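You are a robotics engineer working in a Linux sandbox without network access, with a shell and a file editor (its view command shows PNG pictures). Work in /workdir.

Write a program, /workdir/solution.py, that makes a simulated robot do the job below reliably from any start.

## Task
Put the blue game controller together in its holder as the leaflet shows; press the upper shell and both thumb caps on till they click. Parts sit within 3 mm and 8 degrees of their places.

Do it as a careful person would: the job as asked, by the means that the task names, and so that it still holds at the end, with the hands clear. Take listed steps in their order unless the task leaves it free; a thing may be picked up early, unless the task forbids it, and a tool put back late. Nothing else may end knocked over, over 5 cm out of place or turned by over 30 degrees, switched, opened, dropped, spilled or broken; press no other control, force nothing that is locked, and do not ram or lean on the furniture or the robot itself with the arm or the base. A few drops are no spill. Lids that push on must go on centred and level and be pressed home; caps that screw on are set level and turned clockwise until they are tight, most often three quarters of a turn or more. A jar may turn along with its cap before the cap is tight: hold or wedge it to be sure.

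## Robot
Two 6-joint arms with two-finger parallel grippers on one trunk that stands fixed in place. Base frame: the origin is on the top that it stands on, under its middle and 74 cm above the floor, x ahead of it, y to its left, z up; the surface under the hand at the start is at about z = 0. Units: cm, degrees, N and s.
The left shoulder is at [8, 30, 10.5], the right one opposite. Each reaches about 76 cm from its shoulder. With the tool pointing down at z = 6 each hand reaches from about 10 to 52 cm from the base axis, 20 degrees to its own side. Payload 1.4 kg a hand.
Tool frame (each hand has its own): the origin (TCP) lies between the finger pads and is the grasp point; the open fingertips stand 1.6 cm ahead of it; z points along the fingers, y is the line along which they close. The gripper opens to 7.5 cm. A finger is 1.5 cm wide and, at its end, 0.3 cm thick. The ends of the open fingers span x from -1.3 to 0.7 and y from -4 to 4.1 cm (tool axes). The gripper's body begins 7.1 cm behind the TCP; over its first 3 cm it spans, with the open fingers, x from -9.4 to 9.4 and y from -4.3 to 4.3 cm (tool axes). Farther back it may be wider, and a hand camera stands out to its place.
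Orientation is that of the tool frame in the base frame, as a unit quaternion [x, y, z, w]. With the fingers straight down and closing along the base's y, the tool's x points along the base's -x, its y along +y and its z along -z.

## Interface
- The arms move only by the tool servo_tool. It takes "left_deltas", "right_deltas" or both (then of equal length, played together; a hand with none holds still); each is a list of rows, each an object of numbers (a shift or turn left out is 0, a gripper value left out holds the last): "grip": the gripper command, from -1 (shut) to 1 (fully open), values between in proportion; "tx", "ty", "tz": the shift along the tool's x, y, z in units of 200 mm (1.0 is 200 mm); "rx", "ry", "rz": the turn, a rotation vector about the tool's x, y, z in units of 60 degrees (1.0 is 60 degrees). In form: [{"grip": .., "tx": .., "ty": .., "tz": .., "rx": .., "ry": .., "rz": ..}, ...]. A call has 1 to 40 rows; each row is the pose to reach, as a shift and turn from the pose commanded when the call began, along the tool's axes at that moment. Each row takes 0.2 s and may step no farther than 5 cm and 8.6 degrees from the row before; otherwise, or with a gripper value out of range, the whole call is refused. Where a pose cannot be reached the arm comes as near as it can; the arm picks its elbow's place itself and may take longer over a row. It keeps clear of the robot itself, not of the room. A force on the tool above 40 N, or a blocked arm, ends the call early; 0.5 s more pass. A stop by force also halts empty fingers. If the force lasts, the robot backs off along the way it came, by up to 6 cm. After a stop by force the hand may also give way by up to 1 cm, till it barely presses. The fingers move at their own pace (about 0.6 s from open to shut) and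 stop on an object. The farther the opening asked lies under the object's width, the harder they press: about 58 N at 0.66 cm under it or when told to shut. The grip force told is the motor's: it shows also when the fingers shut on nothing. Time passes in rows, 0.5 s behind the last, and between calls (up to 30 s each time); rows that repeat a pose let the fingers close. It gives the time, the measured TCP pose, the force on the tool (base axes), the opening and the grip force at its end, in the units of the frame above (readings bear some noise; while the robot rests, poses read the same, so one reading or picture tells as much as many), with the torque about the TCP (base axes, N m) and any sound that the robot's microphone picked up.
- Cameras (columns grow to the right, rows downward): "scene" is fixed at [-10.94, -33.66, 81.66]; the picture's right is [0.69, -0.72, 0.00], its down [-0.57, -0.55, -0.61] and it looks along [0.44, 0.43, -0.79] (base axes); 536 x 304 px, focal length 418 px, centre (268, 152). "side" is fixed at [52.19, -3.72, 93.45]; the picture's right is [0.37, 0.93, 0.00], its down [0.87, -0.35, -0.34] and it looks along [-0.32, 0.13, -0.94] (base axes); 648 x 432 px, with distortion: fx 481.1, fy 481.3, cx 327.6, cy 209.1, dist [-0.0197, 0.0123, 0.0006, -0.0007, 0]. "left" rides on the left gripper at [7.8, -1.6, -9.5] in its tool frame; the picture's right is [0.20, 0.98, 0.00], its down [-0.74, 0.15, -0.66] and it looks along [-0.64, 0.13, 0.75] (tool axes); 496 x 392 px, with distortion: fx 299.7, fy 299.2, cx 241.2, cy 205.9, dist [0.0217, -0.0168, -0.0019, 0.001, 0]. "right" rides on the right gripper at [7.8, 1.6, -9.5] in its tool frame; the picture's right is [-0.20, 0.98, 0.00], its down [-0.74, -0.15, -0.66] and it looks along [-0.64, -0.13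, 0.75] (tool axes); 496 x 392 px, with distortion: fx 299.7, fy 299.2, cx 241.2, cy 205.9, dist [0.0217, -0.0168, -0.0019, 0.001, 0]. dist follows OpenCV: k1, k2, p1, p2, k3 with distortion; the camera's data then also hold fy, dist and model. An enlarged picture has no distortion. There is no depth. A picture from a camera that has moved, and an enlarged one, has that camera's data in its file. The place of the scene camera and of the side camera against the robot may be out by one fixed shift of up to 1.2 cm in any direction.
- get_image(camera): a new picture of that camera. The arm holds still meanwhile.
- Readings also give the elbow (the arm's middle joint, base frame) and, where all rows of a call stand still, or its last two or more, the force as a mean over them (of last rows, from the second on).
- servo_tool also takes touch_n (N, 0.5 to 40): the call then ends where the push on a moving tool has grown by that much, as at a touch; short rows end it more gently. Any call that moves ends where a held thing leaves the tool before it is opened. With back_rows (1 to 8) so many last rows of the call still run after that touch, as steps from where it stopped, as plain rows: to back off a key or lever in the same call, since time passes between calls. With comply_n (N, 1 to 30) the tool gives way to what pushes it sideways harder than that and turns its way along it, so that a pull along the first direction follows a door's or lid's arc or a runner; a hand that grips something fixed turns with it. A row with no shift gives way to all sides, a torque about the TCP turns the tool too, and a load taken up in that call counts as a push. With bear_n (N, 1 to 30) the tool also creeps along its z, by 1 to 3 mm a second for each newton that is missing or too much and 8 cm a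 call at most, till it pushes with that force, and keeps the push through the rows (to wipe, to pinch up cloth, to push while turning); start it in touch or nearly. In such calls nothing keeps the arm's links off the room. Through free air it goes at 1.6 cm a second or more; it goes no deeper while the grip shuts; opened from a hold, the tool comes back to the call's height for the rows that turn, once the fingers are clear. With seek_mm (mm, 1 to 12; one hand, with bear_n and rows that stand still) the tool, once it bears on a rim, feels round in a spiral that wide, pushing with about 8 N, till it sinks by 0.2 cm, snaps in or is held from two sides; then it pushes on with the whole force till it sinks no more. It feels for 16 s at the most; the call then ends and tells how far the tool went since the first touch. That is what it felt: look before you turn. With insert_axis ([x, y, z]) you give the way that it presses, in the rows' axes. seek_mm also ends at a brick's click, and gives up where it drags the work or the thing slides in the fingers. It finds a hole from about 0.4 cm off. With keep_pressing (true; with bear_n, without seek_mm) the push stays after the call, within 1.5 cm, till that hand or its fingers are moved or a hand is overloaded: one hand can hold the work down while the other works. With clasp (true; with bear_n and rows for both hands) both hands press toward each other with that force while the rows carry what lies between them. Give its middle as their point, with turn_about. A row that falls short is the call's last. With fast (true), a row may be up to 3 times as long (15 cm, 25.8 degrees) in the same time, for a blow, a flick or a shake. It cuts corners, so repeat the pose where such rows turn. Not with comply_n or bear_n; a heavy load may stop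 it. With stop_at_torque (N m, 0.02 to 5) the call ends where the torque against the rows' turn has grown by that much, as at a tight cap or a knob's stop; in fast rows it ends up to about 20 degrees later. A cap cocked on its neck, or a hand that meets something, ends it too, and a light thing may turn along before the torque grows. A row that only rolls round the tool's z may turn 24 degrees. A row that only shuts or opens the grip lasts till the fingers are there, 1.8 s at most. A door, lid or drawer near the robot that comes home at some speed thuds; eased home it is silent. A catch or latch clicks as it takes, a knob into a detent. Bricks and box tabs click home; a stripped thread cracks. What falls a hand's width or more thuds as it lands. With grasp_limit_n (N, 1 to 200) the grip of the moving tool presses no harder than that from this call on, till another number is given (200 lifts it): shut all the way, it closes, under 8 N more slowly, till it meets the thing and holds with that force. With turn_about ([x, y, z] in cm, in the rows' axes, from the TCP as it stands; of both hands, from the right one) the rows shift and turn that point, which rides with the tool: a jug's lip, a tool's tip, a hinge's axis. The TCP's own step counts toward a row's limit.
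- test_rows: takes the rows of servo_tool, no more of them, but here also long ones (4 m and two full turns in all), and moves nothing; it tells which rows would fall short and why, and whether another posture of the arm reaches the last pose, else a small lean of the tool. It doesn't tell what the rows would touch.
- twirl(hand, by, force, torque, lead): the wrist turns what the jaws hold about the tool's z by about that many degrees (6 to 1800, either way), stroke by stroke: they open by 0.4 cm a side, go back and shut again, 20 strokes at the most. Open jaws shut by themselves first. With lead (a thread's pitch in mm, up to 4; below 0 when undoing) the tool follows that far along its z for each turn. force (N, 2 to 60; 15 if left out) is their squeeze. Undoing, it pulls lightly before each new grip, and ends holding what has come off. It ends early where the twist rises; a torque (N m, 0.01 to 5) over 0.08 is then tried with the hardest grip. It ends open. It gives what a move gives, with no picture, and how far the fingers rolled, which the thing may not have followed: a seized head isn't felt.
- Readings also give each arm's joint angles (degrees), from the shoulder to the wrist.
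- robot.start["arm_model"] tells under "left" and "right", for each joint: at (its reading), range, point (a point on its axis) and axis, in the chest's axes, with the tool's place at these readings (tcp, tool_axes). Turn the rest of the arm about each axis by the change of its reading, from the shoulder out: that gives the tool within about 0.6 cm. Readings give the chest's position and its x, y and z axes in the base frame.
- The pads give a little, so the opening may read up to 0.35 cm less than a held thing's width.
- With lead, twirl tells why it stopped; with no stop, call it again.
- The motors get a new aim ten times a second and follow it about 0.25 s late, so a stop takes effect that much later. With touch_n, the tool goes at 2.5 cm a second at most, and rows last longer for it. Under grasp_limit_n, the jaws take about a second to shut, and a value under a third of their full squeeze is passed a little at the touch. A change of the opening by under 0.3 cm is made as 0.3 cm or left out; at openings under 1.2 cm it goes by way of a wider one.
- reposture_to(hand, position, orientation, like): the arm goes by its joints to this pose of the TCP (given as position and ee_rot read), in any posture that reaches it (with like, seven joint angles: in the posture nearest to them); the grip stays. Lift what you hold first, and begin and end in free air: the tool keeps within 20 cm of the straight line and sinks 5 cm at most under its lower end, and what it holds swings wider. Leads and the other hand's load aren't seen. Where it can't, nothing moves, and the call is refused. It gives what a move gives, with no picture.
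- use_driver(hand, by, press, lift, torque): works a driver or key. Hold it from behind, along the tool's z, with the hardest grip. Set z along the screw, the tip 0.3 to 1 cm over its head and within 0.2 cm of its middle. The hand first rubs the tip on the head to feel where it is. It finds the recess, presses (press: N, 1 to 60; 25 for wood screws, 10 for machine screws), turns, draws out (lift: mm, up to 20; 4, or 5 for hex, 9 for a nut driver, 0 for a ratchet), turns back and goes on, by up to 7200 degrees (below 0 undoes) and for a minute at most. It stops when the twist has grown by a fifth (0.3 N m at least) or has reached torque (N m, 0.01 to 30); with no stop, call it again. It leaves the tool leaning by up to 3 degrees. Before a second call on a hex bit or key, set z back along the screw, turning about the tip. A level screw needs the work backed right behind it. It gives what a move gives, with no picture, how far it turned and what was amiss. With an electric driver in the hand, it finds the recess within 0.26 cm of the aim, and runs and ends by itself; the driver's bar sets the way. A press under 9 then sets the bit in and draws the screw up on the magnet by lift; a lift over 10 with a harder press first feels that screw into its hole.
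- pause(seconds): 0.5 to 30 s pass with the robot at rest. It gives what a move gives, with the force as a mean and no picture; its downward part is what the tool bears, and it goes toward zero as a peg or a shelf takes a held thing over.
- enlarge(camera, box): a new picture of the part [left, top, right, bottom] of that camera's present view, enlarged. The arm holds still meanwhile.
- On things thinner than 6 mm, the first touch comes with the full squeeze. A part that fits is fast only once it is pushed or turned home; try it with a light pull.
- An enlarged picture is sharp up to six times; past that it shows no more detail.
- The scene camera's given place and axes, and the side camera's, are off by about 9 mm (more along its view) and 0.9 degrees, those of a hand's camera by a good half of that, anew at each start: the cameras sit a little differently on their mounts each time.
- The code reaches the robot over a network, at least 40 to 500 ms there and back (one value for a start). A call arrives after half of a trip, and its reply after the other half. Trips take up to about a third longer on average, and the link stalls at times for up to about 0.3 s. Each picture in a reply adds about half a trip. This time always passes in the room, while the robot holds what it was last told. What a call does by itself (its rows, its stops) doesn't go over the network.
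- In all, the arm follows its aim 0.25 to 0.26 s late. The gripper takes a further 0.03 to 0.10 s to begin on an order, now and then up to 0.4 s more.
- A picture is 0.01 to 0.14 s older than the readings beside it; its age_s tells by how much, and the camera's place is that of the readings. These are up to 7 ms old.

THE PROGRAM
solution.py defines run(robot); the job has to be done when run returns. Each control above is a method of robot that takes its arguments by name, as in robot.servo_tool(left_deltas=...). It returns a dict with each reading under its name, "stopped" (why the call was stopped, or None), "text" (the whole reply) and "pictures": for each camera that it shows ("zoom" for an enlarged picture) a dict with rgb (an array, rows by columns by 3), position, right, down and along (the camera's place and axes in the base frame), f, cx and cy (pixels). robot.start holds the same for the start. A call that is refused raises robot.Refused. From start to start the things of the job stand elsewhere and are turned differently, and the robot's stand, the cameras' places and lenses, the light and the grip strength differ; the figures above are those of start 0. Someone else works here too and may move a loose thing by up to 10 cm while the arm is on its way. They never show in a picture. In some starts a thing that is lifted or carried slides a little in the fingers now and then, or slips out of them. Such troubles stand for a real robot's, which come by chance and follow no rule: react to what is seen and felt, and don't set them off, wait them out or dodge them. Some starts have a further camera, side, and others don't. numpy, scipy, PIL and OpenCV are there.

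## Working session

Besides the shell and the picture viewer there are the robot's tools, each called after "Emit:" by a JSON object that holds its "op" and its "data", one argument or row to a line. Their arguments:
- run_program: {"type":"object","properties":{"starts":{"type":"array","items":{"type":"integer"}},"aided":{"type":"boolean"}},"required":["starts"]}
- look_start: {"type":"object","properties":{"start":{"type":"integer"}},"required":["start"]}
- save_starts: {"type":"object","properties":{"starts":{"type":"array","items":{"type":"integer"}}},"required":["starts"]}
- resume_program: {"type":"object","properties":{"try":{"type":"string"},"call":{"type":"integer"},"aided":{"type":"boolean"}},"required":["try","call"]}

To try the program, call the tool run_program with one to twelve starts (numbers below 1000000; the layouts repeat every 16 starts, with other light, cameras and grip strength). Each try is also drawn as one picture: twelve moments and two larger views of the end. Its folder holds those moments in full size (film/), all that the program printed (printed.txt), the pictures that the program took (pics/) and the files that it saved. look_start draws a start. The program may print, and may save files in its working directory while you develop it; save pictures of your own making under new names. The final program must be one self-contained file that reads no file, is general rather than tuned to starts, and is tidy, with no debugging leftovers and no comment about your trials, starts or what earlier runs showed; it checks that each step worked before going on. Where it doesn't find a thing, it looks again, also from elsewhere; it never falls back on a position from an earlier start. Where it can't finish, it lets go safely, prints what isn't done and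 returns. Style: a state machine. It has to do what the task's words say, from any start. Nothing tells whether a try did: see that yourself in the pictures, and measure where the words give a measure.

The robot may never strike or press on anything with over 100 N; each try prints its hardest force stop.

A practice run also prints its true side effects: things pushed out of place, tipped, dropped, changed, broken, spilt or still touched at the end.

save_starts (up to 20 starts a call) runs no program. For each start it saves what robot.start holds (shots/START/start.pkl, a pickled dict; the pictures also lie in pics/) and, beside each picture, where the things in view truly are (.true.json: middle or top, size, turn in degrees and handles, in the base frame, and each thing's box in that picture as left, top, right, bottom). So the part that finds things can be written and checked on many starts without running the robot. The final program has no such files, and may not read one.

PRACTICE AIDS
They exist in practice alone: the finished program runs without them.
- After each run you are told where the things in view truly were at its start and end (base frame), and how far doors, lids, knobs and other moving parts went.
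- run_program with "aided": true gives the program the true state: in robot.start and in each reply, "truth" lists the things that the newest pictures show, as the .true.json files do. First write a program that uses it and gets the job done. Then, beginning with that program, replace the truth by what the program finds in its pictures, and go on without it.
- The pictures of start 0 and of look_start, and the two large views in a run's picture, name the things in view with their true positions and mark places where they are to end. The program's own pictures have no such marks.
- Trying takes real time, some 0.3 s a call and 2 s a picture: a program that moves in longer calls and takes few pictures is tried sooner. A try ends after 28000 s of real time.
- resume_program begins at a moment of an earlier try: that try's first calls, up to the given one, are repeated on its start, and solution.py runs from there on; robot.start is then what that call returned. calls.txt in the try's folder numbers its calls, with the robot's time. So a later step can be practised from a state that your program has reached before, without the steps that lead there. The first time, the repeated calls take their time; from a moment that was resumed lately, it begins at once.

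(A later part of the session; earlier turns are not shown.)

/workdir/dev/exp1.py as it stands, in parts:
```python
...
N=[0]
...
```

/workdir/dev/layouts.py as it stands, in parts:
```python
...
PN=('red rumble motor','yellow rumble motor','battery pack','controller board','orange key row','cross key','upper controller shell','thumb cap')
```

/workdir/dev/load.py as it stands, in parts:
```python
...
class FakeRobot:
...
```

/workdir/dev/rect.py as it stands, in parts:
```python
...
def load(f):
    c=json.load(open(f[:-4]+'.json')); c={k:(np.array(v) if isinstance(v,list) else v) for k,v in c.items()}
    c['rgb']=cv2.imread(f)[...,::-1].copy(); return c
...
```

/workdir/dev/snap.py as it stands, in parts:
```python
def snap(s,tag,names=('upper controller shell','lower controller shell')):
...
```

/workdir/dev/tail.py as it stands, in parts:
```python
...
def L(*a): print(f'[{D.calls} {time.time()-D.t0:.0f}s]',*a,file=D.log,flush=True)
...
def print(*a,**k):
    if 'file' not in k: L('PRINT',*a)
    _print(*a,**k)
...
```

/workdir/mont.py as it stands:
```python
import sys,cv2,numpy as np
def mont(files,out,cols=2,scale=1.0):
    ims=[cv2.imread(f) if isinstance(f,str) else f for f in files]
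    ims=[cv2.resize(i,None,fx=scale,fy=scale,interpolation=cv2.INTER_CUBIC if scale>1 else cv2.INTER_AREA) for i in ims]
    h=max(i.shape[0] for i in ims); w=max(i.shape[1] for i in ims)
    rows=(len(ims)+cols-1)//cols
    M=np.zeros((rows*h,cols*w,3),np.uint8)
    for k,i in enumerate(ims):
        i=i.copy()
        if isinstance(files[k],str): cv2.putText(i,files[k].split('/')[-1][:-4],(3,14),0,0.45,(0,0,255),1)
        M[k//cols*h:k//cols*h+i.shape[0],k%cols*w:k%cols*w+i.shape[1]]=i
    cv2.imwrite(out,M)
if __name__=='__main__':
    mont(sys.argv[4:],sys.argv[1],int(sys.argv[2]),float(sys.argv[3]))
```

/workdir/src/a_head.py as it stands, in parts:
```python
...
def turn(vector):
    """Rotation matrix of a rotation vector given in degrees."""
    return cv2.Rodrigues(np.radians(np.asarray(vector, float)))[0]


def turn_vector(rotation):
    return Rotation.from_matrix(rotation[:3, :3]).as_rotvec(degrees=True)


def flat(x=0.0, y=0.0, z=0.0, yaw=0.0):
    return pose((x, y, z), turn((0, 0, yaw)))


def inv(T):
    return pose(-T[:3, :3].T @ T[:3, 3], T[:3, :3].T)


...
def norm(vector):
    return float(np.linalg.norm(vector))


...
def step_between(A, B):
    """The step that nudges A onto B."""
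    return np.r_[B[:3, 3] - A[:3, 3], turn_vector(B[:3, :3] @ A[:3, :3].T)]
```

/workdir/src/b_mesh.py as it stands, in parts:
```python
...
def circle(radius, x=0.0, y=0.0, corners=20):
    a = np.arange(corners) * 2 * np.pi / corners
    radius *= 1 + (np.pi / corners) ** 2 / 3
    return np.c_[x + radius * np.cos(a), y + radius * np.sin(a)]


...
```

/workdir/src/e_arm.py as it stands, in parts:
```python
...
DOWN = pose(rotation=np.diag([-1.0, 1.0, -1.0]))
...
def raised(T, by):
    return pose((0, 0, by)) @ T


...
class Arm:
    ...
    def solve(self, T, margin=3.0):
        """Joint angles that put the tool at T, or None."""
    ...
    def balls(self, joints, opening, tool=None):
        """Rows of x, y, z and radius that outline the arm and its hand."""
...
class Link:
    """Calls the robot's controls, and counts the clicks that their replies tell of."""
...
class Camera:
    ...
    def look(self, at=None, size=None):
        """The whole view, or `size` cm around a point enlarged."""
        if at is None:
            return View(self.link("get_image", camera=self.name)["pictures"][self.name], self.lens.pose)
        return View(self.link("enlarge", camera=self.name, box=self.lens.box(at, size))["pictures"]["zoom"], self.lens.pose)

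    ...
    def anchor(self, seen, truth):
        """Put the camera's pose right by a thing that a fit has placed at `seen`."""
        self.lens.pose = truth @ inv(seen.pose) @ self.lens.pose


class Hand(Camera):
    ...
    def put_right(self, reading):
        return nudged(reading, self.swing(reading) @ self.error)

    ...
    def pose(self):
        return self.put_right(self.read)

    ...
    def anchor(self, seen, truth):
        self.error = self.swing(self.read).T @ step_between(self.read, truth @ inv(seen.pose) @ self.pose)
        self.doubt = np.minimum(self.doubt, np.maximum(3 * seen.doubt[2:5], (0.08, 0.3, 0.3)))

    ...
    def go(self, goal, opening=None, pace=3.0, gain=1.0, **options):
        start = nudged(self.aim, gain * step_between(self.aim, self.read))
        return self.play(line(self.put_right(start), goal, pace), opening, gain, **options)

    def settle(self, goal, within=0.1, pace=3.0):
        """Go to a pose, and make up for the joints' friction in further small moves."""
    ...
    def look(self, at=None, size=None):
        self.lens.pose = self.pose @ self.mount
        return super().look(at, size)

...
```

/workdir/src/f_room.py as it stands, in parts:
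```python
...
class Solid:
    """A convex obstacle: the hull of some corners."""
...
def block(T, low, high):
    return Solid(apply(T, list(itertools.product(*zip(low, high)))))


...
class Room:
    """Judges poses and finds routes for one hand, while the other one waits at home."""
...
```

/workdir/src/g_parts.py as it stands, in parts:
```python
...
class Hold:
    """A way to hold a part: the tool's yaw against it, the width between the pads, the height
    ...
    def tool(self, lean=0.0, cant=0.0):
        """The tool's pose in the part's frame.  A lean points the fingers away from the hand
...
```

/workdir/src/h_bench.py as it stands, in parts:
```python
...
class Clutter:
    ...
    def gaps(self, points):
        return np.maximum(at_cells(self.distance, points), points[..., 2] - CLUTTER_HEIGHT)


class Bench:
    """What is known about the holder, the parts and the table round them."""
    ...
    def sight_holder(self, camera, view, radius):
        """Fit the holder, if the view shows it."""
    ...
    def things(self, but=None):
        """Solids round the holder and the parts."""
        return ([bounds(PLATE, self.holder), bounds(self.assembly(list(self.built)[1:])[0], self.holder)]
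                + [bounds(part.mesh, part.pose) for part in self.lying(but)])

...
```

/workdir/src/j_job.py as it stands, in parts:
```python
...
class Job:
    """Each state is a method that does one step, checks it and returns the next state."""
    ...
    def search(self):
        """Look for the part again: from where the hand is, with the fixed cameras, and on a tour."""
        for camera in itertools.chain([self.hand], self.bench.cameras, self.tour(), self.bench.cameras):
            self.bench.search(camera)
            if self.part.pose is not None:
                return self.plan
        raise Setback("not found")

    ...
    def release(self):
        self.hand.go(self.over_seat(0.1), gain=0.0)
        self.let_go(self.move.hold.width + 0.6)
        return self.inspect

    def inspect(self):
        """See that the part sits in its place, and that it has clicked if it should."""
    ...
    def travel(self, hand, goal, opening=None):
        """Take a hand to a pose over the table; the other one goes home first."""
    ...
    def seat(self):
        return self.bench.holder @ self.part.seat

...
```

```bash
cd /workdir; cat dev/tail.py dev/snap.py dev/r.py dev/ck.py dev/load.py dev/layouts.py lg build.sh
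```

```text
# ======== dev tail: logging, checkpoints
import pickle, time, os, glob, sys
np.set_printoptions(precision=2,suppress=True,linewidth=200)
NAMES={'red motor':'red rumble motor','yellow motor':'yellow rumble motor','battery':'battery pack','board':'controller board','key row':'orange key row','cross key':'cross key','upper shell':'upper controller shell','left thumb cap':'thumb cap','right thumb cap':'thumb cap'}
class D: fmax=0; clock=0; n=0; calls=0; t0=time.time(); job=None; state=''; fits=[]; log=open('log.txt','w'); truth={}; stop=None; cpu=0
def L(*a): print(f'[{D.calls} {time.time()-D.t0:.0f}s]',*a,file=D.log,flush=True)
_print=print
def print(*a,**k):
    if 'file' not in k: L('PRINT',*a)
    _print(*a,**k)
def vpack(v): return dict(jpg=cv2.imencode('.png',np.clip(v.rgb,0,255).astype('u1'))[1],f=v.f,centre=v.centre,pose=v.pose.copy())
def shot(tag,views,placed):
    ims=[]
    for v in views:
        im=np.clip(255*(np.maximum(v.rgb,0)/255)**0.8,0,255).astype('u1')[...,::-1].copy()
        for k,(mesh,T) in enumerate(placed[:1]):
            e=Edges(v,mesh,T,list(placed[1:]),spacing=4)
            if len(e):
                e.search(3); g,b=e.match(T,1.2)
                for p,bb in zip(e.pixels,b): im[int(round(p[1])),int(round(p[0]))]=(0,255,0) if bb>0.4 else (0,0,255)
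        ims.append(cv2.resize(im,(496,392)))
    D.n+=1; os.makedirs('f',exist_ok=True); name='f/%03d_%s'%(D.n,tag.replace(' ','_')); cv2.imwrite(name+'.jpg',np.hstack(ims)); return name
def mname(mesh):
    for p in D.job.bench.parts:
        if p.mesh is mesh: return p.name
    return 'assembly'
_close_fit=close_fit
def close_fit(views,mesh,guess,slack,others=(),*a,**k):
    f=_close_fit(views,mesh,guess,slack,others,*a,**k); f.args=(views,mesh,guess,slack,others)
    if sys._getframe(1).f_code.co_name not in ('<genexpr>','<listcomp>','locate'): note(f,sys._getframe(1).f_code.co_name)
    return f
def note(f,who,extra=''):
    views,mesh,guess,slack,others=f.args
    name=shot(f'{who}_{mname(mesh)}_{f.score:.2f}',views,[(mesh,f.pose),*others])
    pickle.dump(dict(views=[vpack(v) for v in views],mesh=vars(mesh),guess=guess,slack=slack,others=[(vars(m),T) for m,T in others],pose=f.pose),open(name+'.pkl','wb'))
    L(f'   #{D.n} {who} {mname(mesh)} score {f.score:.2f} n {f.count} at',f.pose[:3,3],f'yaw {yaw_of(f.pose):.1f} tilt {tilt_of(f.pose):.1f} moved',step_between(guess,f.pose),extra)
_locate=Bench.locate
def locate(s,*a,**k):
    f=_locate(s,*a,**k); note(f,'locate',a[0].name); return f
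Bench.locate=locate
_measure=Job.measure
def measure(s,*a,**k):
    m=_measure(s,*a,**k); L('  miss',m,'F',s.hand.force,'grip',step_between(np.eye(4),s.move.grasp@s.grip),'err',s.hand.error); return m
Job.measure=measure
_bear=Job.bear_down
def bear(s):
    D.fmax=0
    try: _bear(s)
    finally: L('  bore',D.fmax)
Job.bear_down=bear
_reck=reckoned
def reckoned(seen,eye,expected,*a):
    T=_reck(seen,eye,expected,*a)
    if sys._getframe(1).f_code.co_name!='fit_held': L('  reckoned off',seen+T[:3,3]-expected,'shift',T[:3,3])
    return T
def post(s):
    b=s.bench; ims=[]
    for c in b.cameras+[s.hand]: ims.append(cv2.resize(c.look().rgb[...,::-1].astype('u1'),(600,392)))
    for c in b.cameras+[s.hand]: ims.append(cv2.resize(c.look(s.hand.pose[:3,3]-(0,0,2),16).rgb[...,::-1].astype('u1'),(600,392)))
    k=len(ims)//2; cv2.imwrite('post.jpg',np.vstack([np.hstack(ims[:k]),np.hstack(ims[k:])]))
    if s.part and NAMES[s.part.name] in D.truth: t=D.truth[NAMES[s.part.name]]; L('  truth',t['name'],t['centre'],t['yaw'],t['tilt'],t['foot_top_z'],'hand',s.hand.pose[:3,3],s.hand.opening)
    return True
_top=TopView.__init__
def top(s,view,shown):
    _top(s,view,shown); im=np.clip(view.sample(view.project(CELLS)[0]),0,255).astype('u1')[...,::-1]*shown[...,None]; c=np.zeros_like(im); c[shown&s.bare]=(60,90,60)
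    for t,col in dict(warm=(0,140,255),blue=(255,80,0),green=(0,255,0),light=(255,255,255),dark=(255,0,255)).items(): c[shown&s.tints[t]]=col
    D.n+=1; os.makedirs('f',exist_ok=True); cv2.imwrite('f/%03d_top.png'%D.n,np.hstack([im[::-1,::-1],c[::-1,::-1]])); pickle.dump(dict(view=vpack(view),shown=shown),open('f/%03d_top.pkl'%D.n,'wb'))
TopView.__init__=top
class Spy:
    def __init__(s,r): s.r=r; s.start=r.start; s.Refused=r.Refused
    def __getattr__(s,n):
        def call(**k):
            t=time.time(); out=getattr(s.r,n)(**k); D.calls+=1; D.cpu+=time.time()-t
            for t in sorted(out.get('truth',[]) or [],key=lambda t:t['centre'][2]): D.truth[t['name']]=t
            D.fmax=max(D.fmax,out.get('left_ft_force',[0,0,0])[2]); D.clock=out.get('clock',0)
            if out.get('stopped'): L('  STOP',out['stopped'])
            x=[p for p in out['text'].split('\n') if not p.startswith(('clock','left_','right_','chest','left joints','right joints','stops so far'))]
            x=[p for p in x if p.strip() and not p.startswith('(')] if n=='servo_tool' else [p for p in x if 'sound' in p or 'click' in p]
            if x: L('  SAYS',x)
            return out
        return call
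def save(job,name):
    b=job.bench; m=job.move; H=lambda h:dict(error=h.error,doubt=h.doubt,mount=h.mount,home=h.home,aim=h.aim,calibrated=h.calibrated)
    d=dict(state=name,calls=D.calls,holder=b.holder,built={k:T for k,(_,T) in b.built.items()},free=b.free,taken=b.taken,poses=[p.pose for p in b.parts],parts=[{k:getattr(p,k) for k in ('clicked',)} for p in b.parts],
           left=H(b.left),right=H(b.right),hand=job.hand.name,part=job.part and job.part.name,start=D.start,cams={c.name:c.lens.pose for c in b.cameras},
           job={k:v for k,v in vars(job).items() if k not in ('bench','hand','part','move','find_holder','link')},
           move=m and dict(part=m.part.name,hand=m.hand.name,hold=vars(m.hold),rest={k:v for k,v in vars(m).items() if k not in ('part','hand','hold')}))
    os.makedirs('ck',exist_ok=True); pickle.dump({k:v for k,v in d.items() if k!='start'},open('ck/%04d.pkl'%D.calls,'wb'))
def restore(job,d,reply):
    b=job.bench; P={p.name:p for p in b.parts}
    if d['holder'] is not None: b.put_holder(d['holder'])
    for k,T in d['built'].items(): b.built[k]=(P[k].mesh,P[k].seat) if k in P else b.built[k]
    b.free,b.taken=d['free'],d['taken']
    for p,T in zip(b.parts,d['poses']): p.pose=T
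    for p,x in zip(b.parts,d.get('parts',[])): vars(p).update(x)
    for c in b.cameras: c.lens.pose=d['cams'][c.name]
    for n in ('left','right'):
        h=getattr(b,n)
        if reply is not None: h.note(reply); h.aim=h.read
        vars(h).update(d[n])
    job.hand=getattr(b,d['hand']); job.part=P.get(d['part']); vars(job).update(d['job'])
    if d['move']:
        m=d['move']; job.move=Move.__new__(Move); vars(job.move).update(m['rest']); job.move.part=P[m['part']]; job.move.hand=getattr(b,m['hand'])
        job.move.hold=Hold(*[m['hold'][k] for k in ('yaw','width','tip','middle')])
    D.calls=d['calls']
def wrap_state(name):
    f=getattr(Job,name)
    def g(s):
        L('==',name,s.part.name if s.part else '',f'(t {D.clock:.0f})'); save(s,name)
        if D.stop and D.stop(s,name): return None
        r=f(s)
        if name=='plan' and s.move: m=s.move; L('  move',m.hand.name,m.part.name,f'cost {m.cost:.1f}',(m.hold.yaw,m.hold.width,m.hold.middle),'open',m.opening,'tool yaw %.0f tilt %.0f'%(yaw_of(m.source@m.grasp@inv(DOWN)),180-tilt_of(m.source@m.grasp)),'from',m.source[:3,3],'spot',None if m.spot is None else (m.spot[:2,3],round(yaw_of(m.spot))))
        if name=='survey':
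            for p in s.bench.parts: L('  found',p.name,None if p.pose is None else (p.pose[:3,3],round(yaw_of(p.pose))))
        if name=='inspect' and NAMES[s.part.name] in D.truth: t=D.truth[NAMES[s.part.name]]; L('  truth',t['centre'],t['yaw'],t['tilt'],t['foot_top_z'])
        return r
    g.__name__=name; setattr(Job,name,g)
for _n,_f in list(vars(Job).items()):
    if callable(_f) and getattr(_f,'__code__',None) and _f.__code__.co_argcount==1 and _n in STATES if 'STATES' in globals() else _n in ('find_holder','take_bearings','survey','next_part','search','plan','approach','grasp','set_aside','carry','insert','press','release','inspect','recover','give_up','finish','push','review','uncover'): wrap_state(_n)
RESUME=None
def run(robot):
    spy=Spy(robot); D.start=None
    if robot.start['clock']>0:
        reply=robot.start; spy.start=pickle.load(open(RESUME[0]+'/start.pkl','rb')); pickle.dump(spy.start,open('start.pkl','wb'))
        D.job=job=Job(spy); d=pickle.load(open(RESUME[0]+'/ck/%04d.pkl'%RESUME[1],'rb')); restore(job,d,reply)
        first=getattr(job,RESUME[2] if len(RESUME)>2 else d['state']); job.find_holder=lambda:first
    else:
        pickle.dump(dict(robot.start),open('start.pkl','wb')); D.job=job=Job(spy)
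    job.run(); L('END')
def snap(s,tag,names=('upper controller shell','lower controller shell')):
    ims=[]
    for c in s.bench.cameras[:1]:
        v=c.look(s.bench.holder[:3,3]+(0,0,2),17); ims.append(cv2.resize(v.rgb[...,::-1].astype('u1'),(690,392)))
    v=s.hand.look(); ims.append(v.rgb[...,::-1].astype('u1'))
    cv2.imwrite(tag+'.png',np.hstack(ims))
    for n in names:
        if n in D.truth: t=D.truth[n]; L('   truth',n,t['centre'],t['yaw'],t['tilt'],t['foot_top_z'])
RESUME=('/workdir/runs/031_start5',471,'exp')
def exp(s):
    h=s.hand; start=h.put_right(h.aim); h.set_fingers(0,grasp_limit_n=200)
    for d in (0.6,1.2,1.8,2.4):
        h.go(raised(start,-d),pace=0.3,gain=0.0); L('bear',d,h.force,h.read[:3,3])
    s.measure(); snap(s,'a0')
    for dx,dy in ((-.5,0),(-1,0),(0,0),(0,.8),(0,-.8),(.8,0),(0,0)):
        h.go(pose((dx,dy,-2.4))@start,pace=0.3,gain=0.0); L('wig',dx,dy,h.force,h.read[:3,3])
        if s.link.clicks: break
    s.measure(); snap(s,'a1')
Job.exp=exp
exec(open('/workdir/dev/load.py').read())
_src=open('/workdir/dev/tail.py').read()
exec(_src[_src.index('def restore'):_src.index('def wrap_state')])
class D: calls=0
def from_ck(run,calls):
    class R: start=pickle.load(open(f'/workdir/runs/{run}/start.pkl','rb'))
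    job=Job(R); d=pickle.load(open(f'/workdir/runs/{run}/ck/%04d.pkl'%calls,'rb')); restore(job,d,None); return job
import pickle,sys,time,json,os,glob
sys.path.insert(0,'/workdir'); sys.path.insert(0,'/workdir/dev')
for f in sorted(glob.glob('/workdir/src/[a-z]_*.py')): exec(compile(open(f).read(),f,'exec'))
from layouts import *
np.set_printoptions(precision=2,suppress=True,linewidth=200)
class FakeRobot:
    Refused=KeyError
    def __init__(s,st): s.start=pickle.load(open(f'/workdir/shots/{st}/start.pkl','rb'))
    def get_image(s,camera): return dict(s.start,text='')
    def enlarge(s,camera,box):
        v=View(s.start['pictures'][camera]); k=v.width/(box[2]-box[0])
        M=np.float32([[k,0,-k*box[0]+(k-1)/2],[0,k,-k*box[1]+(k-1)/2]])
        return {'text':'','pictures':{'zoom':dict(rgb=cv2.warpAffine(v.rgb,M,(v.width,v.height),flags=cv2.INTER_CUBIC),f=v.f*k,cx=k*(v.centre[0]+.5-box[0]),cy=k*(v.centre[1]+.5-box[1]))}}
def draw(view,placed,gamma=0.8,scale=1):
    im=np.clip(255*(np.maximum(view.rgb,0)/255)**gamma,0,255).astype('u1')[...,::-1].copy()
    if scale!=1: im=cv2.resize(im,None,fx=scale,fy=scale,interpolation=cv2.INTER_CUBIC)
    for k,(mesh,T) in enumerate(placed):
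        e=Edges(view,mesh,T,placed[:k]+placed[k+1:],spacing=4)
        if len(e):
            e.search(3); g,b=e.match(T,1.2)
            for p,bb in zip(e.pixels,b): cv2.circle(im,tuple(np.round((p+0.5)*scale-0.5).astype(int)),1 if scale>1.4 else 0,(0,255,0) if bb>0.4 else (0,0,255),-1)
    return im
def grid(ims,cols,path='/tmp/m.png'):
    h=max(i.shape[0] for i in ims); w=max(i.shape[1] for i in ims)
    ims=[np.pad(i,((0,h-i.shape[0]),(0,w-i.shape[1]),(0,0))) for i in ims]
    ims+=[ims[0]*0]*(-len(ims)%cols)
    cv2.imwrite(path,np.vstack([np.hstack(ims[i:i+cols]) for i in range(0,len(ims),cols)]))
import json,glob
HOLDER={0:(26.8,12),1:(36.8,22),2:(31.8,12),3:(36.8,22),4:(36.8,12),5:(36.8,12),6:(36.8,12),7:(36.8,12),8:(31.8,12),9:(36.8,17),10:(36.8,12),11:(36.8,42),12:(36.8,12),13:(36.8,22),14:(36.8,17),15:(36.8,12)}
def things(st):
    out={}
    for f in glob.glob(f'/workdir/shots/{st}/pics/*.true.json'):
        for t in json.load(open(f))['things']: out[(t['name'],tuple(t['centre']))]=t
    return list(out.values())
PN=('red rumble motor','yellow rumble motor','battery pack','controller board','orange key row','cross key','upper controller shell','thumb cap')
#!/bin/bash
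# lg RUN [pattern to drop]
grep -v "${2:-#}" /workdir/runs/$1*/log.txt | sed 's/ err .*//; s/  */ /g' | cut -c1-${3:-190}
#!/bin/bash
# usage: build.sh [extra dev files]
cd /workdir; cat src/[a-z]_*.py "$@" > solution.py; python3 -m py_compile solution.py
```

```bash
cd /workdir; ./lg 032 '#' 220 | tail -22; ./lg 031_start5 '#' 200 | tail -22; ls runs/031_start5/ck | tail -5
```

```text
[473 361s] bear 0.6 [ 2.4 -2.6 6.7] [38.69 11.91 4.1 ]
[474 363s] bear 1.2 [ 3. -2.1 10.7] [38.68 11.92 4.06]
[475 365s] bear 1.8 [ 3.4 -3.3 12.3] [38.69 11.9 3.97]
[476 368s] bear 2.4 [ 2.3 -4.7 15. ] [38.69 11.89 3.94]
[478 372s] miss [ 0.02 -0.02 0.06 -0.44 -0.52 -0.33] F [ 2.3 -4.7 15. ] grip [ 0.14 -0.02 0.17 -0.35 0.07 -0.25]
[480 377s] truth upper controller shell [36.8, 12.1, 2.8] -90.0 1 [1.8, 3.9]
[480 377s] truth lower controller shell [36.8, 12.1, 1.6] -90.0 0 [0.6, 2.7]
[481 380s] wig -0.5 0 [ 2.3 -2.2 15.7] [38.59 11.82 4.02]
[482 383s] wig -1 0 [ 4.7 -3.2 15.9] [38.48 11.73 4.12]
[483 386s] wig 0 0 [-1.4 0.5 13.2] [38.68 11.85 3.94]
[484 388s] wig 0 0.8 [ 1.8 -4.5 14.7] [38.69 11.97 3.99]
[485 393s] wig 0 -0.8 [-3.2 2.7 11.7] [38.61 11.64 3.91]
[486 395s] wig 0.8 0 [-3.9 0.2 12.8] [38.8 11.87 3.91]
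[487 398s] wig 0 0 [-0.8 -0.2 13.5] [38.7 11.78 3.94]
[489 401s] miss [ 0.06 -0.05 0.07 -0.2 -0.45 0.23] F [-0.8 -0.2 13.5] grip [ 0.1 -0.03 0.19 -0.51 1.26 -0.19]
[491 406s] truth upper controller shell [36.8, 12.1, 2.8] -90.0 1 [1.8, 3.9]
[491 406s] truth lower controller shell [36.8, 12.1, 1.6] -90.0 0 [0.6, 2.7]
[491 406s] END
[409 515s] move right upper shell cost 0.1 (180, 5.59, (0, 1.83)) open 7.1899999999999995 tool yaw 73 tilt 0 from [32.38 -8.84 0. ] spot (array([18.91, -5. ]), -90)
[409 515s] == approach upper shell (t 0)
[415 521s] == grasp upper shell (t 0)
[428 532s] == set_aside upper shell (t 494)
[437 544s] == plan upper shell (t 504)
[437 544s] move left upper shell cost 0.5 (0, 5.59, (0, 1.83)) open 7.1899999999999995 tool yaw -90 tilt 0 from [18.94 -5.05 0. ] spot None
[437 544s] == approach upper shell (t 504)
[443 550s] == grasp upper shell (t 0)
[456 560s] == carry upper shell (t 526)
[460 568s] miss [-0.25 0.03 4.62 0.03 -0.19 0.1 ] F [-2.3 1.1 -0.4] grip [ 0.12 -0.02 0.17 0.49 0.03 -0.18]
[460 568s] == insert upper shell (t 0)
[464 576s] miss [-0.14 -0.05 0.82 -0.2 0.66 -0.47] F [ 0.1 -0.6 0.3] grip [ 0.15 -0.02 0.17 0.02 -0.12 -0.23]
[467 583s] miss [-0.02 -0. 0.69 0.1 0.13 -0.16] F [-4.7 1.6 -1. ] grip [ 0.15 -0.02 0.16 0.16 -0.1 -0.22]
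[471 593s] miss [ 0.06 -0.05 0.09 -0.34 0.17 -0.15] F [ 1. -1. 3.3] grip [ 0.15 -0.02 0.16 -0.17 -0.15 -0.24]
[471 593s] == press upper shell (t 0)
[491 650s] STOP stopped in row 2 (left hand): the force on the tool passed its limit at 40 N (the readings are from after the stop); the commanded pose is now the measured one
[491 650s] SAYS ['stopped in row 2 (left hand): the force on the tool passed its limit at 40 N (the readings are from after the stop); the commanded pose is now the measured one']
[492 653s] bore 38.1
[492 653s] PRINT upper shell: it doesn't click
[492 653s] == recover upper shell (t 575)
[498 661s] truth upper controller shell [36.9, 12.0, 2.9] -90.0 0 [1.9, 3.9] hand [38.55 11.83 4.14] 5.57
[498 661s] END
0443.pkl
0456.pkl
0460.pkl
0471.pkl
0492.pkl
```

```bash
cd /workdir; cat > dev/r.py <<'EOF'
RESUME=('/workdir/runs/031_start5',471,'exp')
def exp(s):
    h=s.hand; s.release()
    try: s.inspect()
    except Setback as e: L(e)
    snap(s,'a0')
    s.bench.built['upper shell']=(s.part.mesh,s.part.seat)
    for yy in (0.6,1.8,-0.3):
        touch=s.seat()@Hold(90,5.4,1.95,(0,yy)).tool()
        s.travel(h,raised(touch,3),5.4)
        f=s.bench.sight_holder(h,h.look(),1.0); 
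        if f: h.anchor(f,s.bench.holder)
        h.settle(raised(touch,0.7),pace=1.0); h.go(touch,pace=0.3,gain=0.0)
        depth=0; start=h.put_right(h.aim)
        while not s.link.clicks and depth<10 and h.force[2]<33:
            depth+=0.6 if h.force[2]<28 else 0.25
            if h.go(raised(start,-depth),pace=0.2,gain=0.0): break
            L('bear',round(depth,1),h.force,step_between(touch,h.pose))
        snap(s,'b%.1f'%yy)
        h.go(start,pace=0.5,gain=0); h.go(raised(touch,3),pace=1)
        if s.link.clicks: break
Job.exp=exp
EOF
./build.sh dev/tail.py dev/snap.py dev/r.py
```

```text
(no output)
```

Emit:
{"op": "resume_program", "data": {
  "try": "031_start5",
  "call": 471,
  "aided": true
}}

```text
start 5: the program ran to its end; ended at 582 s after 28 calls; force stops 0; side effects: none; picture: runs/033_start5/film.png
truly, at the start (base frame, cm): red rumble motor middle [12.6, -0.5, 1.2], turned 64.0 degrees; yellow rumble motor middle [25.0, 39.2, 1.2], turned -55.0 degrees; battery pack middle [23.4, 5.5, 0.6], turned 101.0 degrees; controller board middle [44.3, 36.4, 2.0], turned 112.0 degrees; cross key middle [24.7, 17.8, 0.9], turned 168.0 degrees; orange key row middle [59.8, -13.0, 0.9], turned -153.0 degrees; upper controller shell middle [32.6, -8.7, 1.0], turned -107.0 degrees; thumb cap middle [47.0, 5.5, 0.9], turned 83.0 degrees; thumb cap middle [15.6, 7.7, 0.9], turned 145.0 degrees; small board rest middle [44.7, 28.6, 0.7], turned -102.0 degrees; key switch middle [32.8, -30.5, 0.8], turned -90.0 degrees; keypad board middle [47.0, -35.0, 2.4], turned -90.0 degrees; key switch middle [33.2, -25.5, 0.8], turned -90.0 degrees; key switch middle [33.2, -35.5, 0.8], turned -90.0 degrees; long board rest middle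 [47.0, -35.0, 0.7], turned -90.0 degrees; key switch middle [27.4, -30.5, 0.8], turned -90.0 degrees
truly, at the end (base frame, cm): controller board middle [38.4, 12.1, 3.2], turned -90.0 degrees; cross key middle [37.7, 12.1, 3.2], turned -180.0 degrees; orange key row middle [39.9, 12.1, 3.2], turned -89.0 degrees; upper controller shell middle [36.8, 12.1, 2.8], turned -90.0 degrees; thumb cap middle [47.0, 5.5, 0.9], turned 83.0 degrees; thumb cap middle [15.6, 7.7, 0.9], turned 145.0 degrees; lower controller shell middle [36.8, 12.1, 1.7], turned -90.0 degrees; key switch middle [32.8, -30.5, 0.8], turned -90.0 degrees; keypad board middle [47.0, -35.0, 2.4], turned -90.0 degrees; key switch middle [33.2, -25.5, 0.8], turned -90.0 degrees; key switch middle [33.2, -35.5, 0.8], turned -90.0 degrees; long board rest middle [47.0, -35.0, 0.7], turned -90.0 degrees; key switch middle [27.4, -30.5, 0.8], turned -90.0 degrees; key switch middle [27.0, -25.5, 0.8], turned -90.0 degrees; key switch middle [27.0, -35.5, 0.8], turned -90.0 degrees; small board rest middle [44.7, 28.5, 0.7], turned -102.0 degrees
```

```bash
cd /workdir; ./lg 033 '#' 220 | tail -32
```

```text
[471 1s] == release upper shell (t 0)
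[475 6s] == inspect upper shell (t 549)
[478 9s] reckoned off [ 0.05 -0.01 0.07] shift [0. 0. 0.]
[478 9s] truth [36.8, 12.1, 2.9] -90.0 0 [1.9, 3.8]
[480 11s] truth upper controller shell [36.8, 12.1, 2.9] -90.0 0 [1.9, 3.8]
[480 11s] truth lower controller shell [36.8, 12.1, 1.7] -90.0 0 [0.6, 2.7]
[488 19s] bear 0.6 [ 1.8 -1.5 5.9] [-0.04 0.03 -0.1 -0.1 -0.03 0.21]
[489 21s] bear 1.2 [ 2.4 -2.1 8.2] [-0.07 0.02 -0.11 -0.21 -0.38 0.21]
[490 23s] bear 1.8 [ 3.8 -1.9 10.3] [-0.09 0.01 -0.14 -0.32 -0.61 0.21]
[491 25s] bear 2.4 [ 1.8 -1.3 12.9] [-0.03 0.1 -0.16 -0.55 -0.96 0.33]
[492 27s] bear 3.0 [ 4.1 -0.8 16.2] [-0.06 0.05 -0.21 -0.54 -1.07 0.32]
[493 29s] bear 3.6 [ 3. -1.4 18.8] [-0.07 0.04 -0.22 -0.66 -1.3 0.32]
[494 31s] bear 4.2 [ 2.3 -1.8 21.7] [-0.09 0.01 -0.25 -0.77 -1.53 0.21]
[495 34s] SAYS ['heard: snap']
[495 34s] bear 4.8 [ 1.6 -0.1 23. ] [-0.06 -0.01 -0.34 -1.1 -2.11 0.21]
[497 35s] truth upper controller shell [36.8, 12.1, 2.8] -90.0 0 [1.8, 3.7]
[497 35s] truth lower controller shell [36.8, 12.1, 1.6] -90.0 0 [0.6, 2.7]
[499 39s] END
```

```bash
cd /workdir
cat > dev/r.py <<'EOF'
def exp(s):
    out=[]
    for h in (s.bench.left,):
        room=Room(h,s.bench.right,[],[])
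        for bearing in (0,-60,-95):
          for z in (2.5,8):
            for lean in (0,20):
              for roll in range(-110,111,22):
                Ts=[flat(*h.arm.base,z,bearing)@flat(r,yaw=roll)@DOWN@pose(rotation=turn((0,-lean,0))) for r in np.arange(27,7.9,-0.5)]
                rows=[]
                for T in Ts:
                    m=inv(h.read)@T; rows.append(dict(zip(("tx","ty","tz","rx","ry","rz"),np.r_[m[:3,3]/20,turn_vector(m)/60].tolist())))
                try: t=s.link('test_rows',**{h.name+'_deltas':rows})['text']
                except Setback as e: t=str(e)
                out.append((h.name,bearing,z,lean,roll,Ts,t))
    pickle.dump(out,open('reach.pkl','wb'))
Job.find_holder=exp
EOF
./build.sh dev/tail.py dev/snap.py dev/r.py
```

```text
(no output)
```

Emit:
{"op": "run_program", "data": {
  "starts": [0],
  "aided": true
}}

```text
start 0: the program ran to its end; ended at 9 s after 132 calls; force stops 0; side effects: none; picture: runs/034_start0/film.png
truly, at the start (base frame, cm): red rumble motor middle [34.8, 17.3, 1.2], turned -2.0 degrees; yellow rumble motor middle [11.7, 13.7, 1.2], turned -55.0 degrees; battery pack middle [35.9, 5.2, 0.6], turned -165.0 degrees; controller board middle [26.3, 35.8, 1.1], turned -5.0 degrees; cross key middle [44.2, -16.1, 0.9], turned -142.0 degrees; orange key row middle [17.3, 4.2, 0.9], turned 3.0 degrees; upper controller shell middle [23.8, -11.8, 1.0], turned -80.0 degrees; thumb cap middle [39.9, 20.4, 0.9], turned -136.0 degrees; thumb cap middle [30.4, 24.6, 0.9], turned -95.0 degrees; small board rest middle [36.5, 31.0, 0.7], turned -90.0 degrees; keypad board middle [37.0, -35.0, 2.4], turned -90.0 degrees; key switch middle [22.8, -30.5, 0.8], turned -90.0 degrees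; key switch middle [23.2, -25.5, 0.8], turned -90.0 degrees; key switch middle [23.2, -35.5, 0.8], turned -90.0 degrees; leaflet middle [53.6, 12.0, 13.3], turned -90.0 degrees; lower controller shell middle [26.8, 12.0, 1.7], turned -90.0 degrees
truly, at the end (base frame, cm): red rumble motor middle [34.8, 17.3, 1.2], turned -2.0 degrees; yellow rumble motor middle [11.7, 13.7, 1.2], turned -55.0 degrees; battery pack middle [35.9, 5.2, 0.6], turned -165.0 degrees; controller board middle [26.3, 35.8, 1.1], turned -5.0 degrees; cross key middle [44.2, -16.1, 0.9], turned -142.0 degrees; orange key row middle [17.3, 4.2, 0.9], turned 3.0 degrees; upper controller shell middle [23.8, -11.8, 1.0], turned -80.0 degrees; thumb cap middle [39.9, 20.4, 0.9], turned -136.0 degrees; thumb cap middle [30.4, 24.6, 0.9], turned -95.0 degrees; small board rest middle [36.5, 31.0, 0.7], turned -90.0 degrees; keypad board middle [37.0, -35.0, 2.4], turned -90.0 degrees; key switch middle [22.8, -30.5, 0.8], turned -90.0 degrees; key switch middle [23.2, -25.5, 0.8], turned -90.0 degrees; key switch middle [23.2, -35.5, 0.8], turned -90.0 degrees; leaflet middle [53.6, 12.0, 13.3], turned -90.0 degrees; lower controller shell middle [26.8, 12.0, 1.7], turned -90.0 degrees
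```

```bash
cd /workdir; python3 - <<'EOF'
import pickle
o=pickle.load(open('runs/034_start0/reach.pkl','rb'))
for k in (0,5,27,100): print(o[k][:5],o[k][6][:700]); print()
EOF
```

```text
('left', 0, 2.5, 0, -110) left hand would fall short: row 28, 29, 30, 31, 32, 33, 34, 35, 36, 37, 38, 39 (row 28: the arm would meet the robot's body; short by 0.5 cm and 0.0 degrees; no clear posture reaches the last pose from here)

('left', 0, 2.5, 0, 0) left hand would fall short: row 24, 25, 26, 27, 28, 29, 30, 31, 32, 33, 34, 35, 36, 37, 38, 39 (row 24: the arm would meet the robot's body; short by 0.7 cm and 0.0 degrees; no clear posture reaches the last pose from here)

('left', 0, 8, 0, 0) left hand would fall short: row 31, 32, 33, 34, 35, 36, 37, 38, 39 (row 31: the arm would meet the robot's body; short by 0.6 cm and 0.0 degrees; no clear posture reaches the last pose from here; it does with the tool turned by [11.0, 11.0, 0.0] degrees about the base axes)

('left', -95, 2.5, 20, -88) left hand would fall short: row 1, 2, 3, 4, 5, 6, 7, 8, 9, 10, 11, 12, 13, 14, 15, 16, 17, 18, 19, 20, 21, 22, 23, 24, 25, 26, 27, 28, 29, 30, 31, 32, 33, 34, 35, 36, 37, 38, 39 (row 1: joint 6 at its end (1 is at the shoulder); short by 23.2 cm and 90.0 degrees; no clear posture reaches the last pose from here)
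```

```bash
cd /workdir; cat > /tmp/a.py <<'EOF'
exec(open('/workdir/dev/load.py').read())
import re
o=pickle.load(open('runs/034_start0/reach.pkl','rb'))
R=FakeRobot(0); b=Bench(Link(R)); arm=b.left.arm
print(arm.points, arm.range)
last=None
for name,bearing,z,lean,roll,Ts,t in o:
    m=re.search(r'\(row (\d+): ([^;]*)',t)
    if (bearing,z,lean)!=last: print(); print((bearing,z,lean),end=' '); last=(bearing,z,lean)
    if not m: print('  ok',end=' '); continue
    k=int(m.group(1))-1
    why='B' if 'body' in m.group(2) else m.group(2)[6] if 'joint' in m.group(2) else '?'
    T=Ts[k]; q=arm.solve(T,0.0); g=''
    if q is not None:
        B=arm.balls(q,7.5,T)[10:]; g='/%.1f'%np.maximum(np.linalg.norm(B[:,:2]-arm.base,axis=1)-B[:,3],B[:,2]-B[:,3]-9).min()
    print(f'{27-k/2:4.1f}{why}{g}',end=' ')
print(set(re.findall(r'\(row \d+: ([^;]*)',' '.join(x[6] for x in o))))
EOF
python3 /tmp/a.py
```

```text
[[ 6.01 30.    6.4 ]
 [ 8.01 29.98 10.49]
 [19.46 29.9  34.28]
 [44.67 29.73 35.24]
 [48.36 29.71 27.71]
 [44.29 29.72 24.31]] [[-148.  173.]
 [ -88.  118.]
 [   2.  175.]
 [ -88.   88.]
 [   2.  178.]
 [-118.  118.]]

(0, 2.5, 0) 13.5B/6.5 12.5B/6.3 12.0B/6.4 12.0B/4.5 15.5B/5.1 15.5B/5.2 11.5B/4.5  9.5B/6.2 12.0B/6.4 12.5B/6.3 13.5B/6.5 
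(0, 2.5, 20) 13.5B/6.5 12.5B/6.4 13.0B/6.2 12.0B/5.2 19.0B/6.1 19.5B/6.1 14.5B/5.5 11.5B/5.6 13.0B/6.2 12.5B/6.4 13.0B/6.1 
(0, 8, 0) 12.5B/5.6 11.5B/5.4 11.0B/5.4  9.5B/6.2 12.0B/7.4 12.0B/7.4   ok  9.5B/6.2 11.0B/5.4 11.5B/5.4 12.5B/5.6 
(0, 8, 20) 12.0B 11.5B/5.4 12.0B/5.2 10.5B/4.8 17.0B/4.2 17.5B/4.2  8.0B 10.5B/5.2 12.0B/5.2 12.0B/5.9 11.5B 
(-60, 2.5, 0) 16.5B/9.4 15.0B/8.8 14.5B/8.8 14.0B/6.1 15.5B/5.1 15.5B/5.2 11.0B/4.1  9.5B/6.2 11.5B/5.9 14.0B/7.8 14.5B/7.5 
(-60, 2.5, 20) 15.0B/8.0 14.5B/8.4 15.0B/8.2 15.0B/6.7 19.0B/6.1 19.5B/6.1 14.5B/5.5 11.5B/5.6 13.5B/6.7 15.0B/8.9 14.5B/7.5 
(-60, 8, 0) 12.5B/5.6 11.5B/5.4 11.0B/5.4  9.5B/6.2 12.0B/7.4 12.0B/7.4   ok  9.5B/6.2 11.0B/5.4 11.5B/5.4 12.5B/5.6 
(-60, 8, 20) 12.0B 11.5B/5.4 12.0B/5.2 10.5B/4.8 16.5B/3.9 17.5B/4.2  8.0B 10.5B/5.2 12.0B/5.2 11.5B/5.4 11.5B 
(-95, 2.5, 0) 27.06/19.2 27.06/20.8 27.0B/21.0 27.0B/18.2 27.0B/16.5 27.0B/16.6 27.0B/18.4 27.0B/21.3 27.0B/21.2 27.0B/20.8 27.0B/19.2 
(-95, 2.5, 20) 27.06/19.5 27.06/20.9 27.0B/20.2 27.0B/16.7 27.0B/13.8 27.0B/13.5 27.0B/16.0 27.0B/20.0 27.0B/20.2 27.0B/20.9 27.0B/19.5 
(-95, 8, 0) 27.06/19.2 27.06/20.8 27.0B/21.0 27.0B/18.2 27.0B/16.5 27.0B/16.6 27.0B/18.4 27.0B/21.3 27.0B/21.2 27.0B/20.8 27.0B/19.2 
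(-95, 8, 20) 27.06/19.5 27.06/20.9 27.0B/20.2 27.0B/16.7 27.0B/13.8 27.0B/13.5 27.0B/16.0 27.0B/20.0 27.0B/20.2 27.0B/20.9 27.0B/19.5 {"the arm would meet the robot's body", 'joint 6 at its end (1 is at the shoulder)'}
```

```bash
cd /workdir; cat > /tmp/a.py <<'EOF'
exec(open('/workdir/dev/load.py').read())
import re
o=pickle.load(open('runs/034_start0/reach.pkl','rb'))
R=FakeRobot(0); b=Bench(Link(R)); arm=b.left.arm
data=[]
for name,bearing,z,lean,roll,Ts,t in o:
    if bearing==-95: continue
    m=re.search(r'\(row (\d+): ([^;]*)',t)
    k=int(m.group(1))-1 if m else 99
    for i,T in enumerate(Ts[:k+1]):
        q=arm.solve(T)
        if q is not None: data.append((i>=k-1,arm.balls(q,4.0,T),(bearing,z,lean,roll,27-i/2)))
def test(Rr,H,X,H2):
    S=[Solid(np.vstack([np.c_[circle(Rr,*arm.base,12),np.full(12,h)] for h in (-5,H)])),block(np.eye(4),(-9,-30,-5),(X,30,H2))]
    miss=[];fa=0
    for bad,B,info in data:
        B=B[10:]
        g=min((s.gaps(B[:,:3])-B[:,3]).min() for s in S)
        if bad and g>0.3: miss.append((info,round(g,1)))
        fa+=(not bad and g<0.3)
    print(Rr,H,X,H2,'missed',len(miss),miss[:6],'false',fa,'of',len(data))
for p in ((7,18,6,13),(7,22,6,13),(7.5,20,7,13),(7.5,20,8,13),(8,20,7,13),(7,20,5,13),(7,20,7,11)): test(*p)
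EOF
python3 /tmp/a.py
```

```text
7 18 6 13 missed 39 [((0, 2.5, 0, -110, 14.0), np.float64(1.7)), ((0, 2.5, 0, -110, 13.5), np.float64(1.2)), ((0, 2.5, 0, -88, 13.0), np.float64(1.5)), ((0, 2.5, 0, -88, 12.5), np.float64(1.0)), ((0, 2.5, 0, -66, 12.5), np.float64(1.3)), ((0, 2.5, 0, -66, 12.0), np.float64(0.8))] false 515 of 2445
7 22 6 13 missed 39 [((0, 2.5, 0, -110, 14.0), np.float64(1.7)), ((0, 2.5, 0, -110, 13.5), np.float64(1.2)), ((0, 2.5, 0, -88, 13.0), np.float64(1.5)), ((0, 2.5, 0, -88, 12.5), np.float64(1.0)), ((0, 2.5, 0, -66, 12.5), np.float64(1.3)), ((0, 2.5, 0, -66, 12.0), np.float64(0.8))] false 515 of 2445
7.5 20 7 13 missed 20 [((0, 2.5, 0, -110, 14.0), np.float64(1.2)), ((0, 2.5, 0, -110, 13.5), np.float64(0.7)), ((0, 2.5, 0, -88, 13.0), np.float64(1.0)), ((0, 2.5, 0, -88, 12.5), np.float64(0.5)), ((0, 2.5, 0, -66, 12.5), np.float64(0.8)), ((0, 2.5, 0, -66, 12.0), np.float64(0.3))] false 619 of 2445
7.5 20 8 13 missed 19 [((0, 2.5, 0, -110, 14.0), np.float64(1.2)), ((0, 2.5, 0, -110, 13.5), np.float64(0.7)), ((0, 2.5, 0, -88, 13.0), np.float64(1.0)), ((0, 2.5, 0, -88, 12.5), np.float64(0.5)), ((0, 2.5, 0, -66, 12.5), np.float64(0.8)), ((0, 2.5, 0, -66, 12.0), np.float64(0.3))] false 699 of 2445
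8 20 7 13 missed 9 [((0, 2.5, 0, -110, 14.0), np.float64(0.7)), ((0, 2.5, 0, -88, 13.0), np.float64(0.5)), ((0, 2.5, 0, -66, 12.5), np.float64(0.3)), ((0, 2.5, 0, 66, 12.5), np.float64(0.3)), ((0, 2.5, 0, 88, 13.0), np.float64(0.5)), ((0, 2.5, 0, 110, 14.0), np.float64(0.7))] false 670 of 2445
7 20 5 13 missed 42 [((0, 2.5, 0, -110, 14.0), np.float64(1.7)), ((0, 2.5, 0, -110, 13.5), np.float64(1.2)), ((0, 2.5, 0, -88, 13.0), np.float64(1.5)), ((0, 2.5, 0, -88, 12.5), np.float64(1.0)), ((0, 2.5, 0, -66, 12.5), np.float64(1.3)), ((0, 2.5, 0, -66, 12.0), np.float64(0.8))] false 443 of 2445
7 20 7 11 missed 39 [((0, 2.5, 0, -110, 14.0), np.float64(1.7)), ((0, 2.5, 0, -110, 13.5), np.float64(1.2)), ((0, 2.5, 0, -88, 13.0), np.float64(1.5)), ((0, 2.5, 0, -88, 12.5), np.float64(1.0)), ((0, 2.5, 0, -66, 12.5), np.float64(1.3)), ((0, 2.5, 0, -66, 12.0), np.float64(0.8))] false 442 of 2445
```

```bash
cd /workdir; cat > /tmp/a.py <<'EOF'
exec(open('/workdir/dev/load.py').read())
for st in range(16):
    for t in things(st):
        if t['name'] in PN+('small board rest',) and (t['tilt']>1 or t['foot_top_z'][0]>0.15 or t['name'] in ('controller board','small board rest')): print(st,t['name'],t['centre'],t['yaw'],t['tilt'],t['foot_top_z'],t.get('size'))
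EOF
python3 /tmp/a.py; ls runs/031_start2/f | tail -5; ls runs/031_start4/f | tail -3
```

```text
0 controller board [26.3, 35.8, 1.1] -5.0 0 [0.0, 2.1] [12.4, 4.4, 2.1]
0 small board rest [36.5, 31.0, 0.7] -90.0 0 [0.0, 1.4] [8.6, 2.6, 1.4]
1 controller board [23.1, 46.5, 1.1] 66.0 0 [0.0, 2.1] [12.4, 4.4, 2.1]
1 small board rest [46.5, 41.0, 0.7] -90.0 0 [0.0, 1.4] [8.6, 2.6, 1.4]
2 controller board [39.6, 34.1, 2.3] -41.0 17 [-0.1, 4.6] [12.4, 4.4, 2.1]
2 small board rest [39.8, 28.8, 0.7] -109.0 0 [0.0, 1.4] [8.6, 2.6, 1.4]
3 controller board [38.4, 38.6, 1.1] -171.0 0 [0.0, 2.1] [12.4, 4.4, 2.1]
3 small board rest [45.5, 34.5, 0.7] -101.0 0 [0.0, 1.4] [8.6, 2.6, 1.4]
4 controller board [36.0, 30.3, 2.2] 178.0 0 [1.1, 3.2] [12.4, 4.4, 2.1]
4 small board rest [46.5, 31.0, 0.7] -90.0 0 [0.0, 1.4] [8.6, 2.6, 1.4]
5 controller board [44.3, 36.4, 2.0] 112.0 9 [0.0, 3.9] [12.4, 4.4, 2.1]
5 small board rest [44.7, 28.6, 0.7] -102.0 0 [0.0, 1.4] [8.6, 2.6, 1.4]
6 controller board [21.2, 9.1, 1.1] 73.0 0 [0.0, 2.1] [12.4, 4.4, 2.1]
6 small board rest [46.5, 31.0, 0.7] -90.0 0 [0.0, 1.4] [8.6, 2.6, 1.4]
7 controller board [18.3, 30.5, 1.1] -88.0 0 [0.0, 2.1] [12.4, 4.4, 2.1]
7 small board rest [46.5, 31.0, 0.7] -90.0 0 [0.0, 1.4] [8.6, 2.6, 1.4]
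8 controller board [15.0, 24.5, 1.1] 93.0 0 [0.0, 2.1] [12.4, 4.4, 2.1]
8 small board rest [41.5, 31.0, 0.7] -90.0 0 [0.0, 1.4] [8.6, 2.6, 1.4]
9 controller board [20.9, 25.8, 1.1] -4.0 0 [0.0, 2.1] [12.4, 4.4, 2.1]
9 small board rest [46.5, 36.0, 0.7] -90.0 0 [0.0, 1.4] [8.6, 2.6, 1.4]
10 controller board [54.5, 40.7, 1.1] 159.0 0 [0.0, 2.1] [12.4, 4.4, 2.1]
10 small board rest [49.5, 33.1, 0.7] -89.0 0 [0.0, 1.4] [8.6, 2.6, 1.4]
11 controller board [33.4, 65.6, 1.1] -143.0 0 [0.0, 2.1] [12.4, 4.4, 2.1]
11 small board rest [40.3, 62.3, 0.7] -72.0 0 [0.0, 1.4] [8.6, 2.6, 1.4]
12 controller board [20.3, 24.5, 1.1] -92.0 0 [0.0, 2.1] [12.4, 4.4, 2.1]
12 small board rest [46.5, 31.0, 0.7] -90.0 0 [0.0, 1.4] [8.6, 2.6, 1.4]
13 controller board [33.9, 35.9, 1.1] -171.0 0 [0.0, 2.1] [12.4, 4.4, 2.1]
13 small board rest [46.5, 41.0, 0.7] -90.0 0 [0.0, 1.4] [8.6, 2.6, 1.4]
14 controller board [37.7, 30.8, 1.1] -180.0 0 [0.0, 2.1] [12.4, 4.4, 2.1]
14 small board rest [46.5, 36.0, 0.7] -90.0 0 [0.0, 1.4] [8.6, 2.6, 1.4]
15 controller board [37.7, 33.9, 1.1] 164.0 0 [0.0, 2.1] [12.4, 4.4, 2.1]
15 small board rest [46.5, 31.0, 0.7] -90.0 0 [0.0, 1.4] [8.6, 2.6, 1.4]
113_inspect_assembly_0.65.pkl
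114_inspect_battery_0.83.jpg
114_inspect_battery_0.83.pkl
115_locate_board_0.36.jpg
115_locate_board_0.36.pkl
164_locate_battery_0.25.pkl
165_locate_battery_0.25.jpg
165_locate_battery_0.25.pkl
```

```bash
cd /workdir; ls runs/031_start4/f | grep -i -E "board|battery" | grep jpg | head -20 | tr '\n' ' '; python3 mont.py /tmp/m.png 3 1 runs/031_start2/f/115_locate_board_0.36.jpg $(ls runs/031_start2/f/*locate_board*.jpg | head -1) $(ls runs/031_start4/f/*locate_board*.jpg | head -2)  $(ls runs/031_start5/f/*locate_board*.jpg | head -2)
```

```text
007_locate_board_0.21.jpg 008_locate_battery_0.16.jpg 011_locate_battery_0.18.jpg 013_locate_battery_0.26.jpg 023_locate_board_0.31.jpg 024_locate_battery_0.08.jpg 026_locate_battery_0.29.jpg 034_locate_board_0.73.jpg 035_locate_battery_0.18.jpg 036_locate_battery_0.20.jpg 037_locate_battery_0.22.jpg 040_locate_battery_0.25.jpg 044_locate_battery_0.26.jpg 045_locate_battery_0.17.jpg 048_locate_battery_0.36.jpg 051_locate_battery_0.09.jpg 052_locate_battery_0.25.jpg 053_locate_battery_0.23.jpg 057_locate_battery_0.22.jpg 058_locate_battery_0.27.jpg 
```

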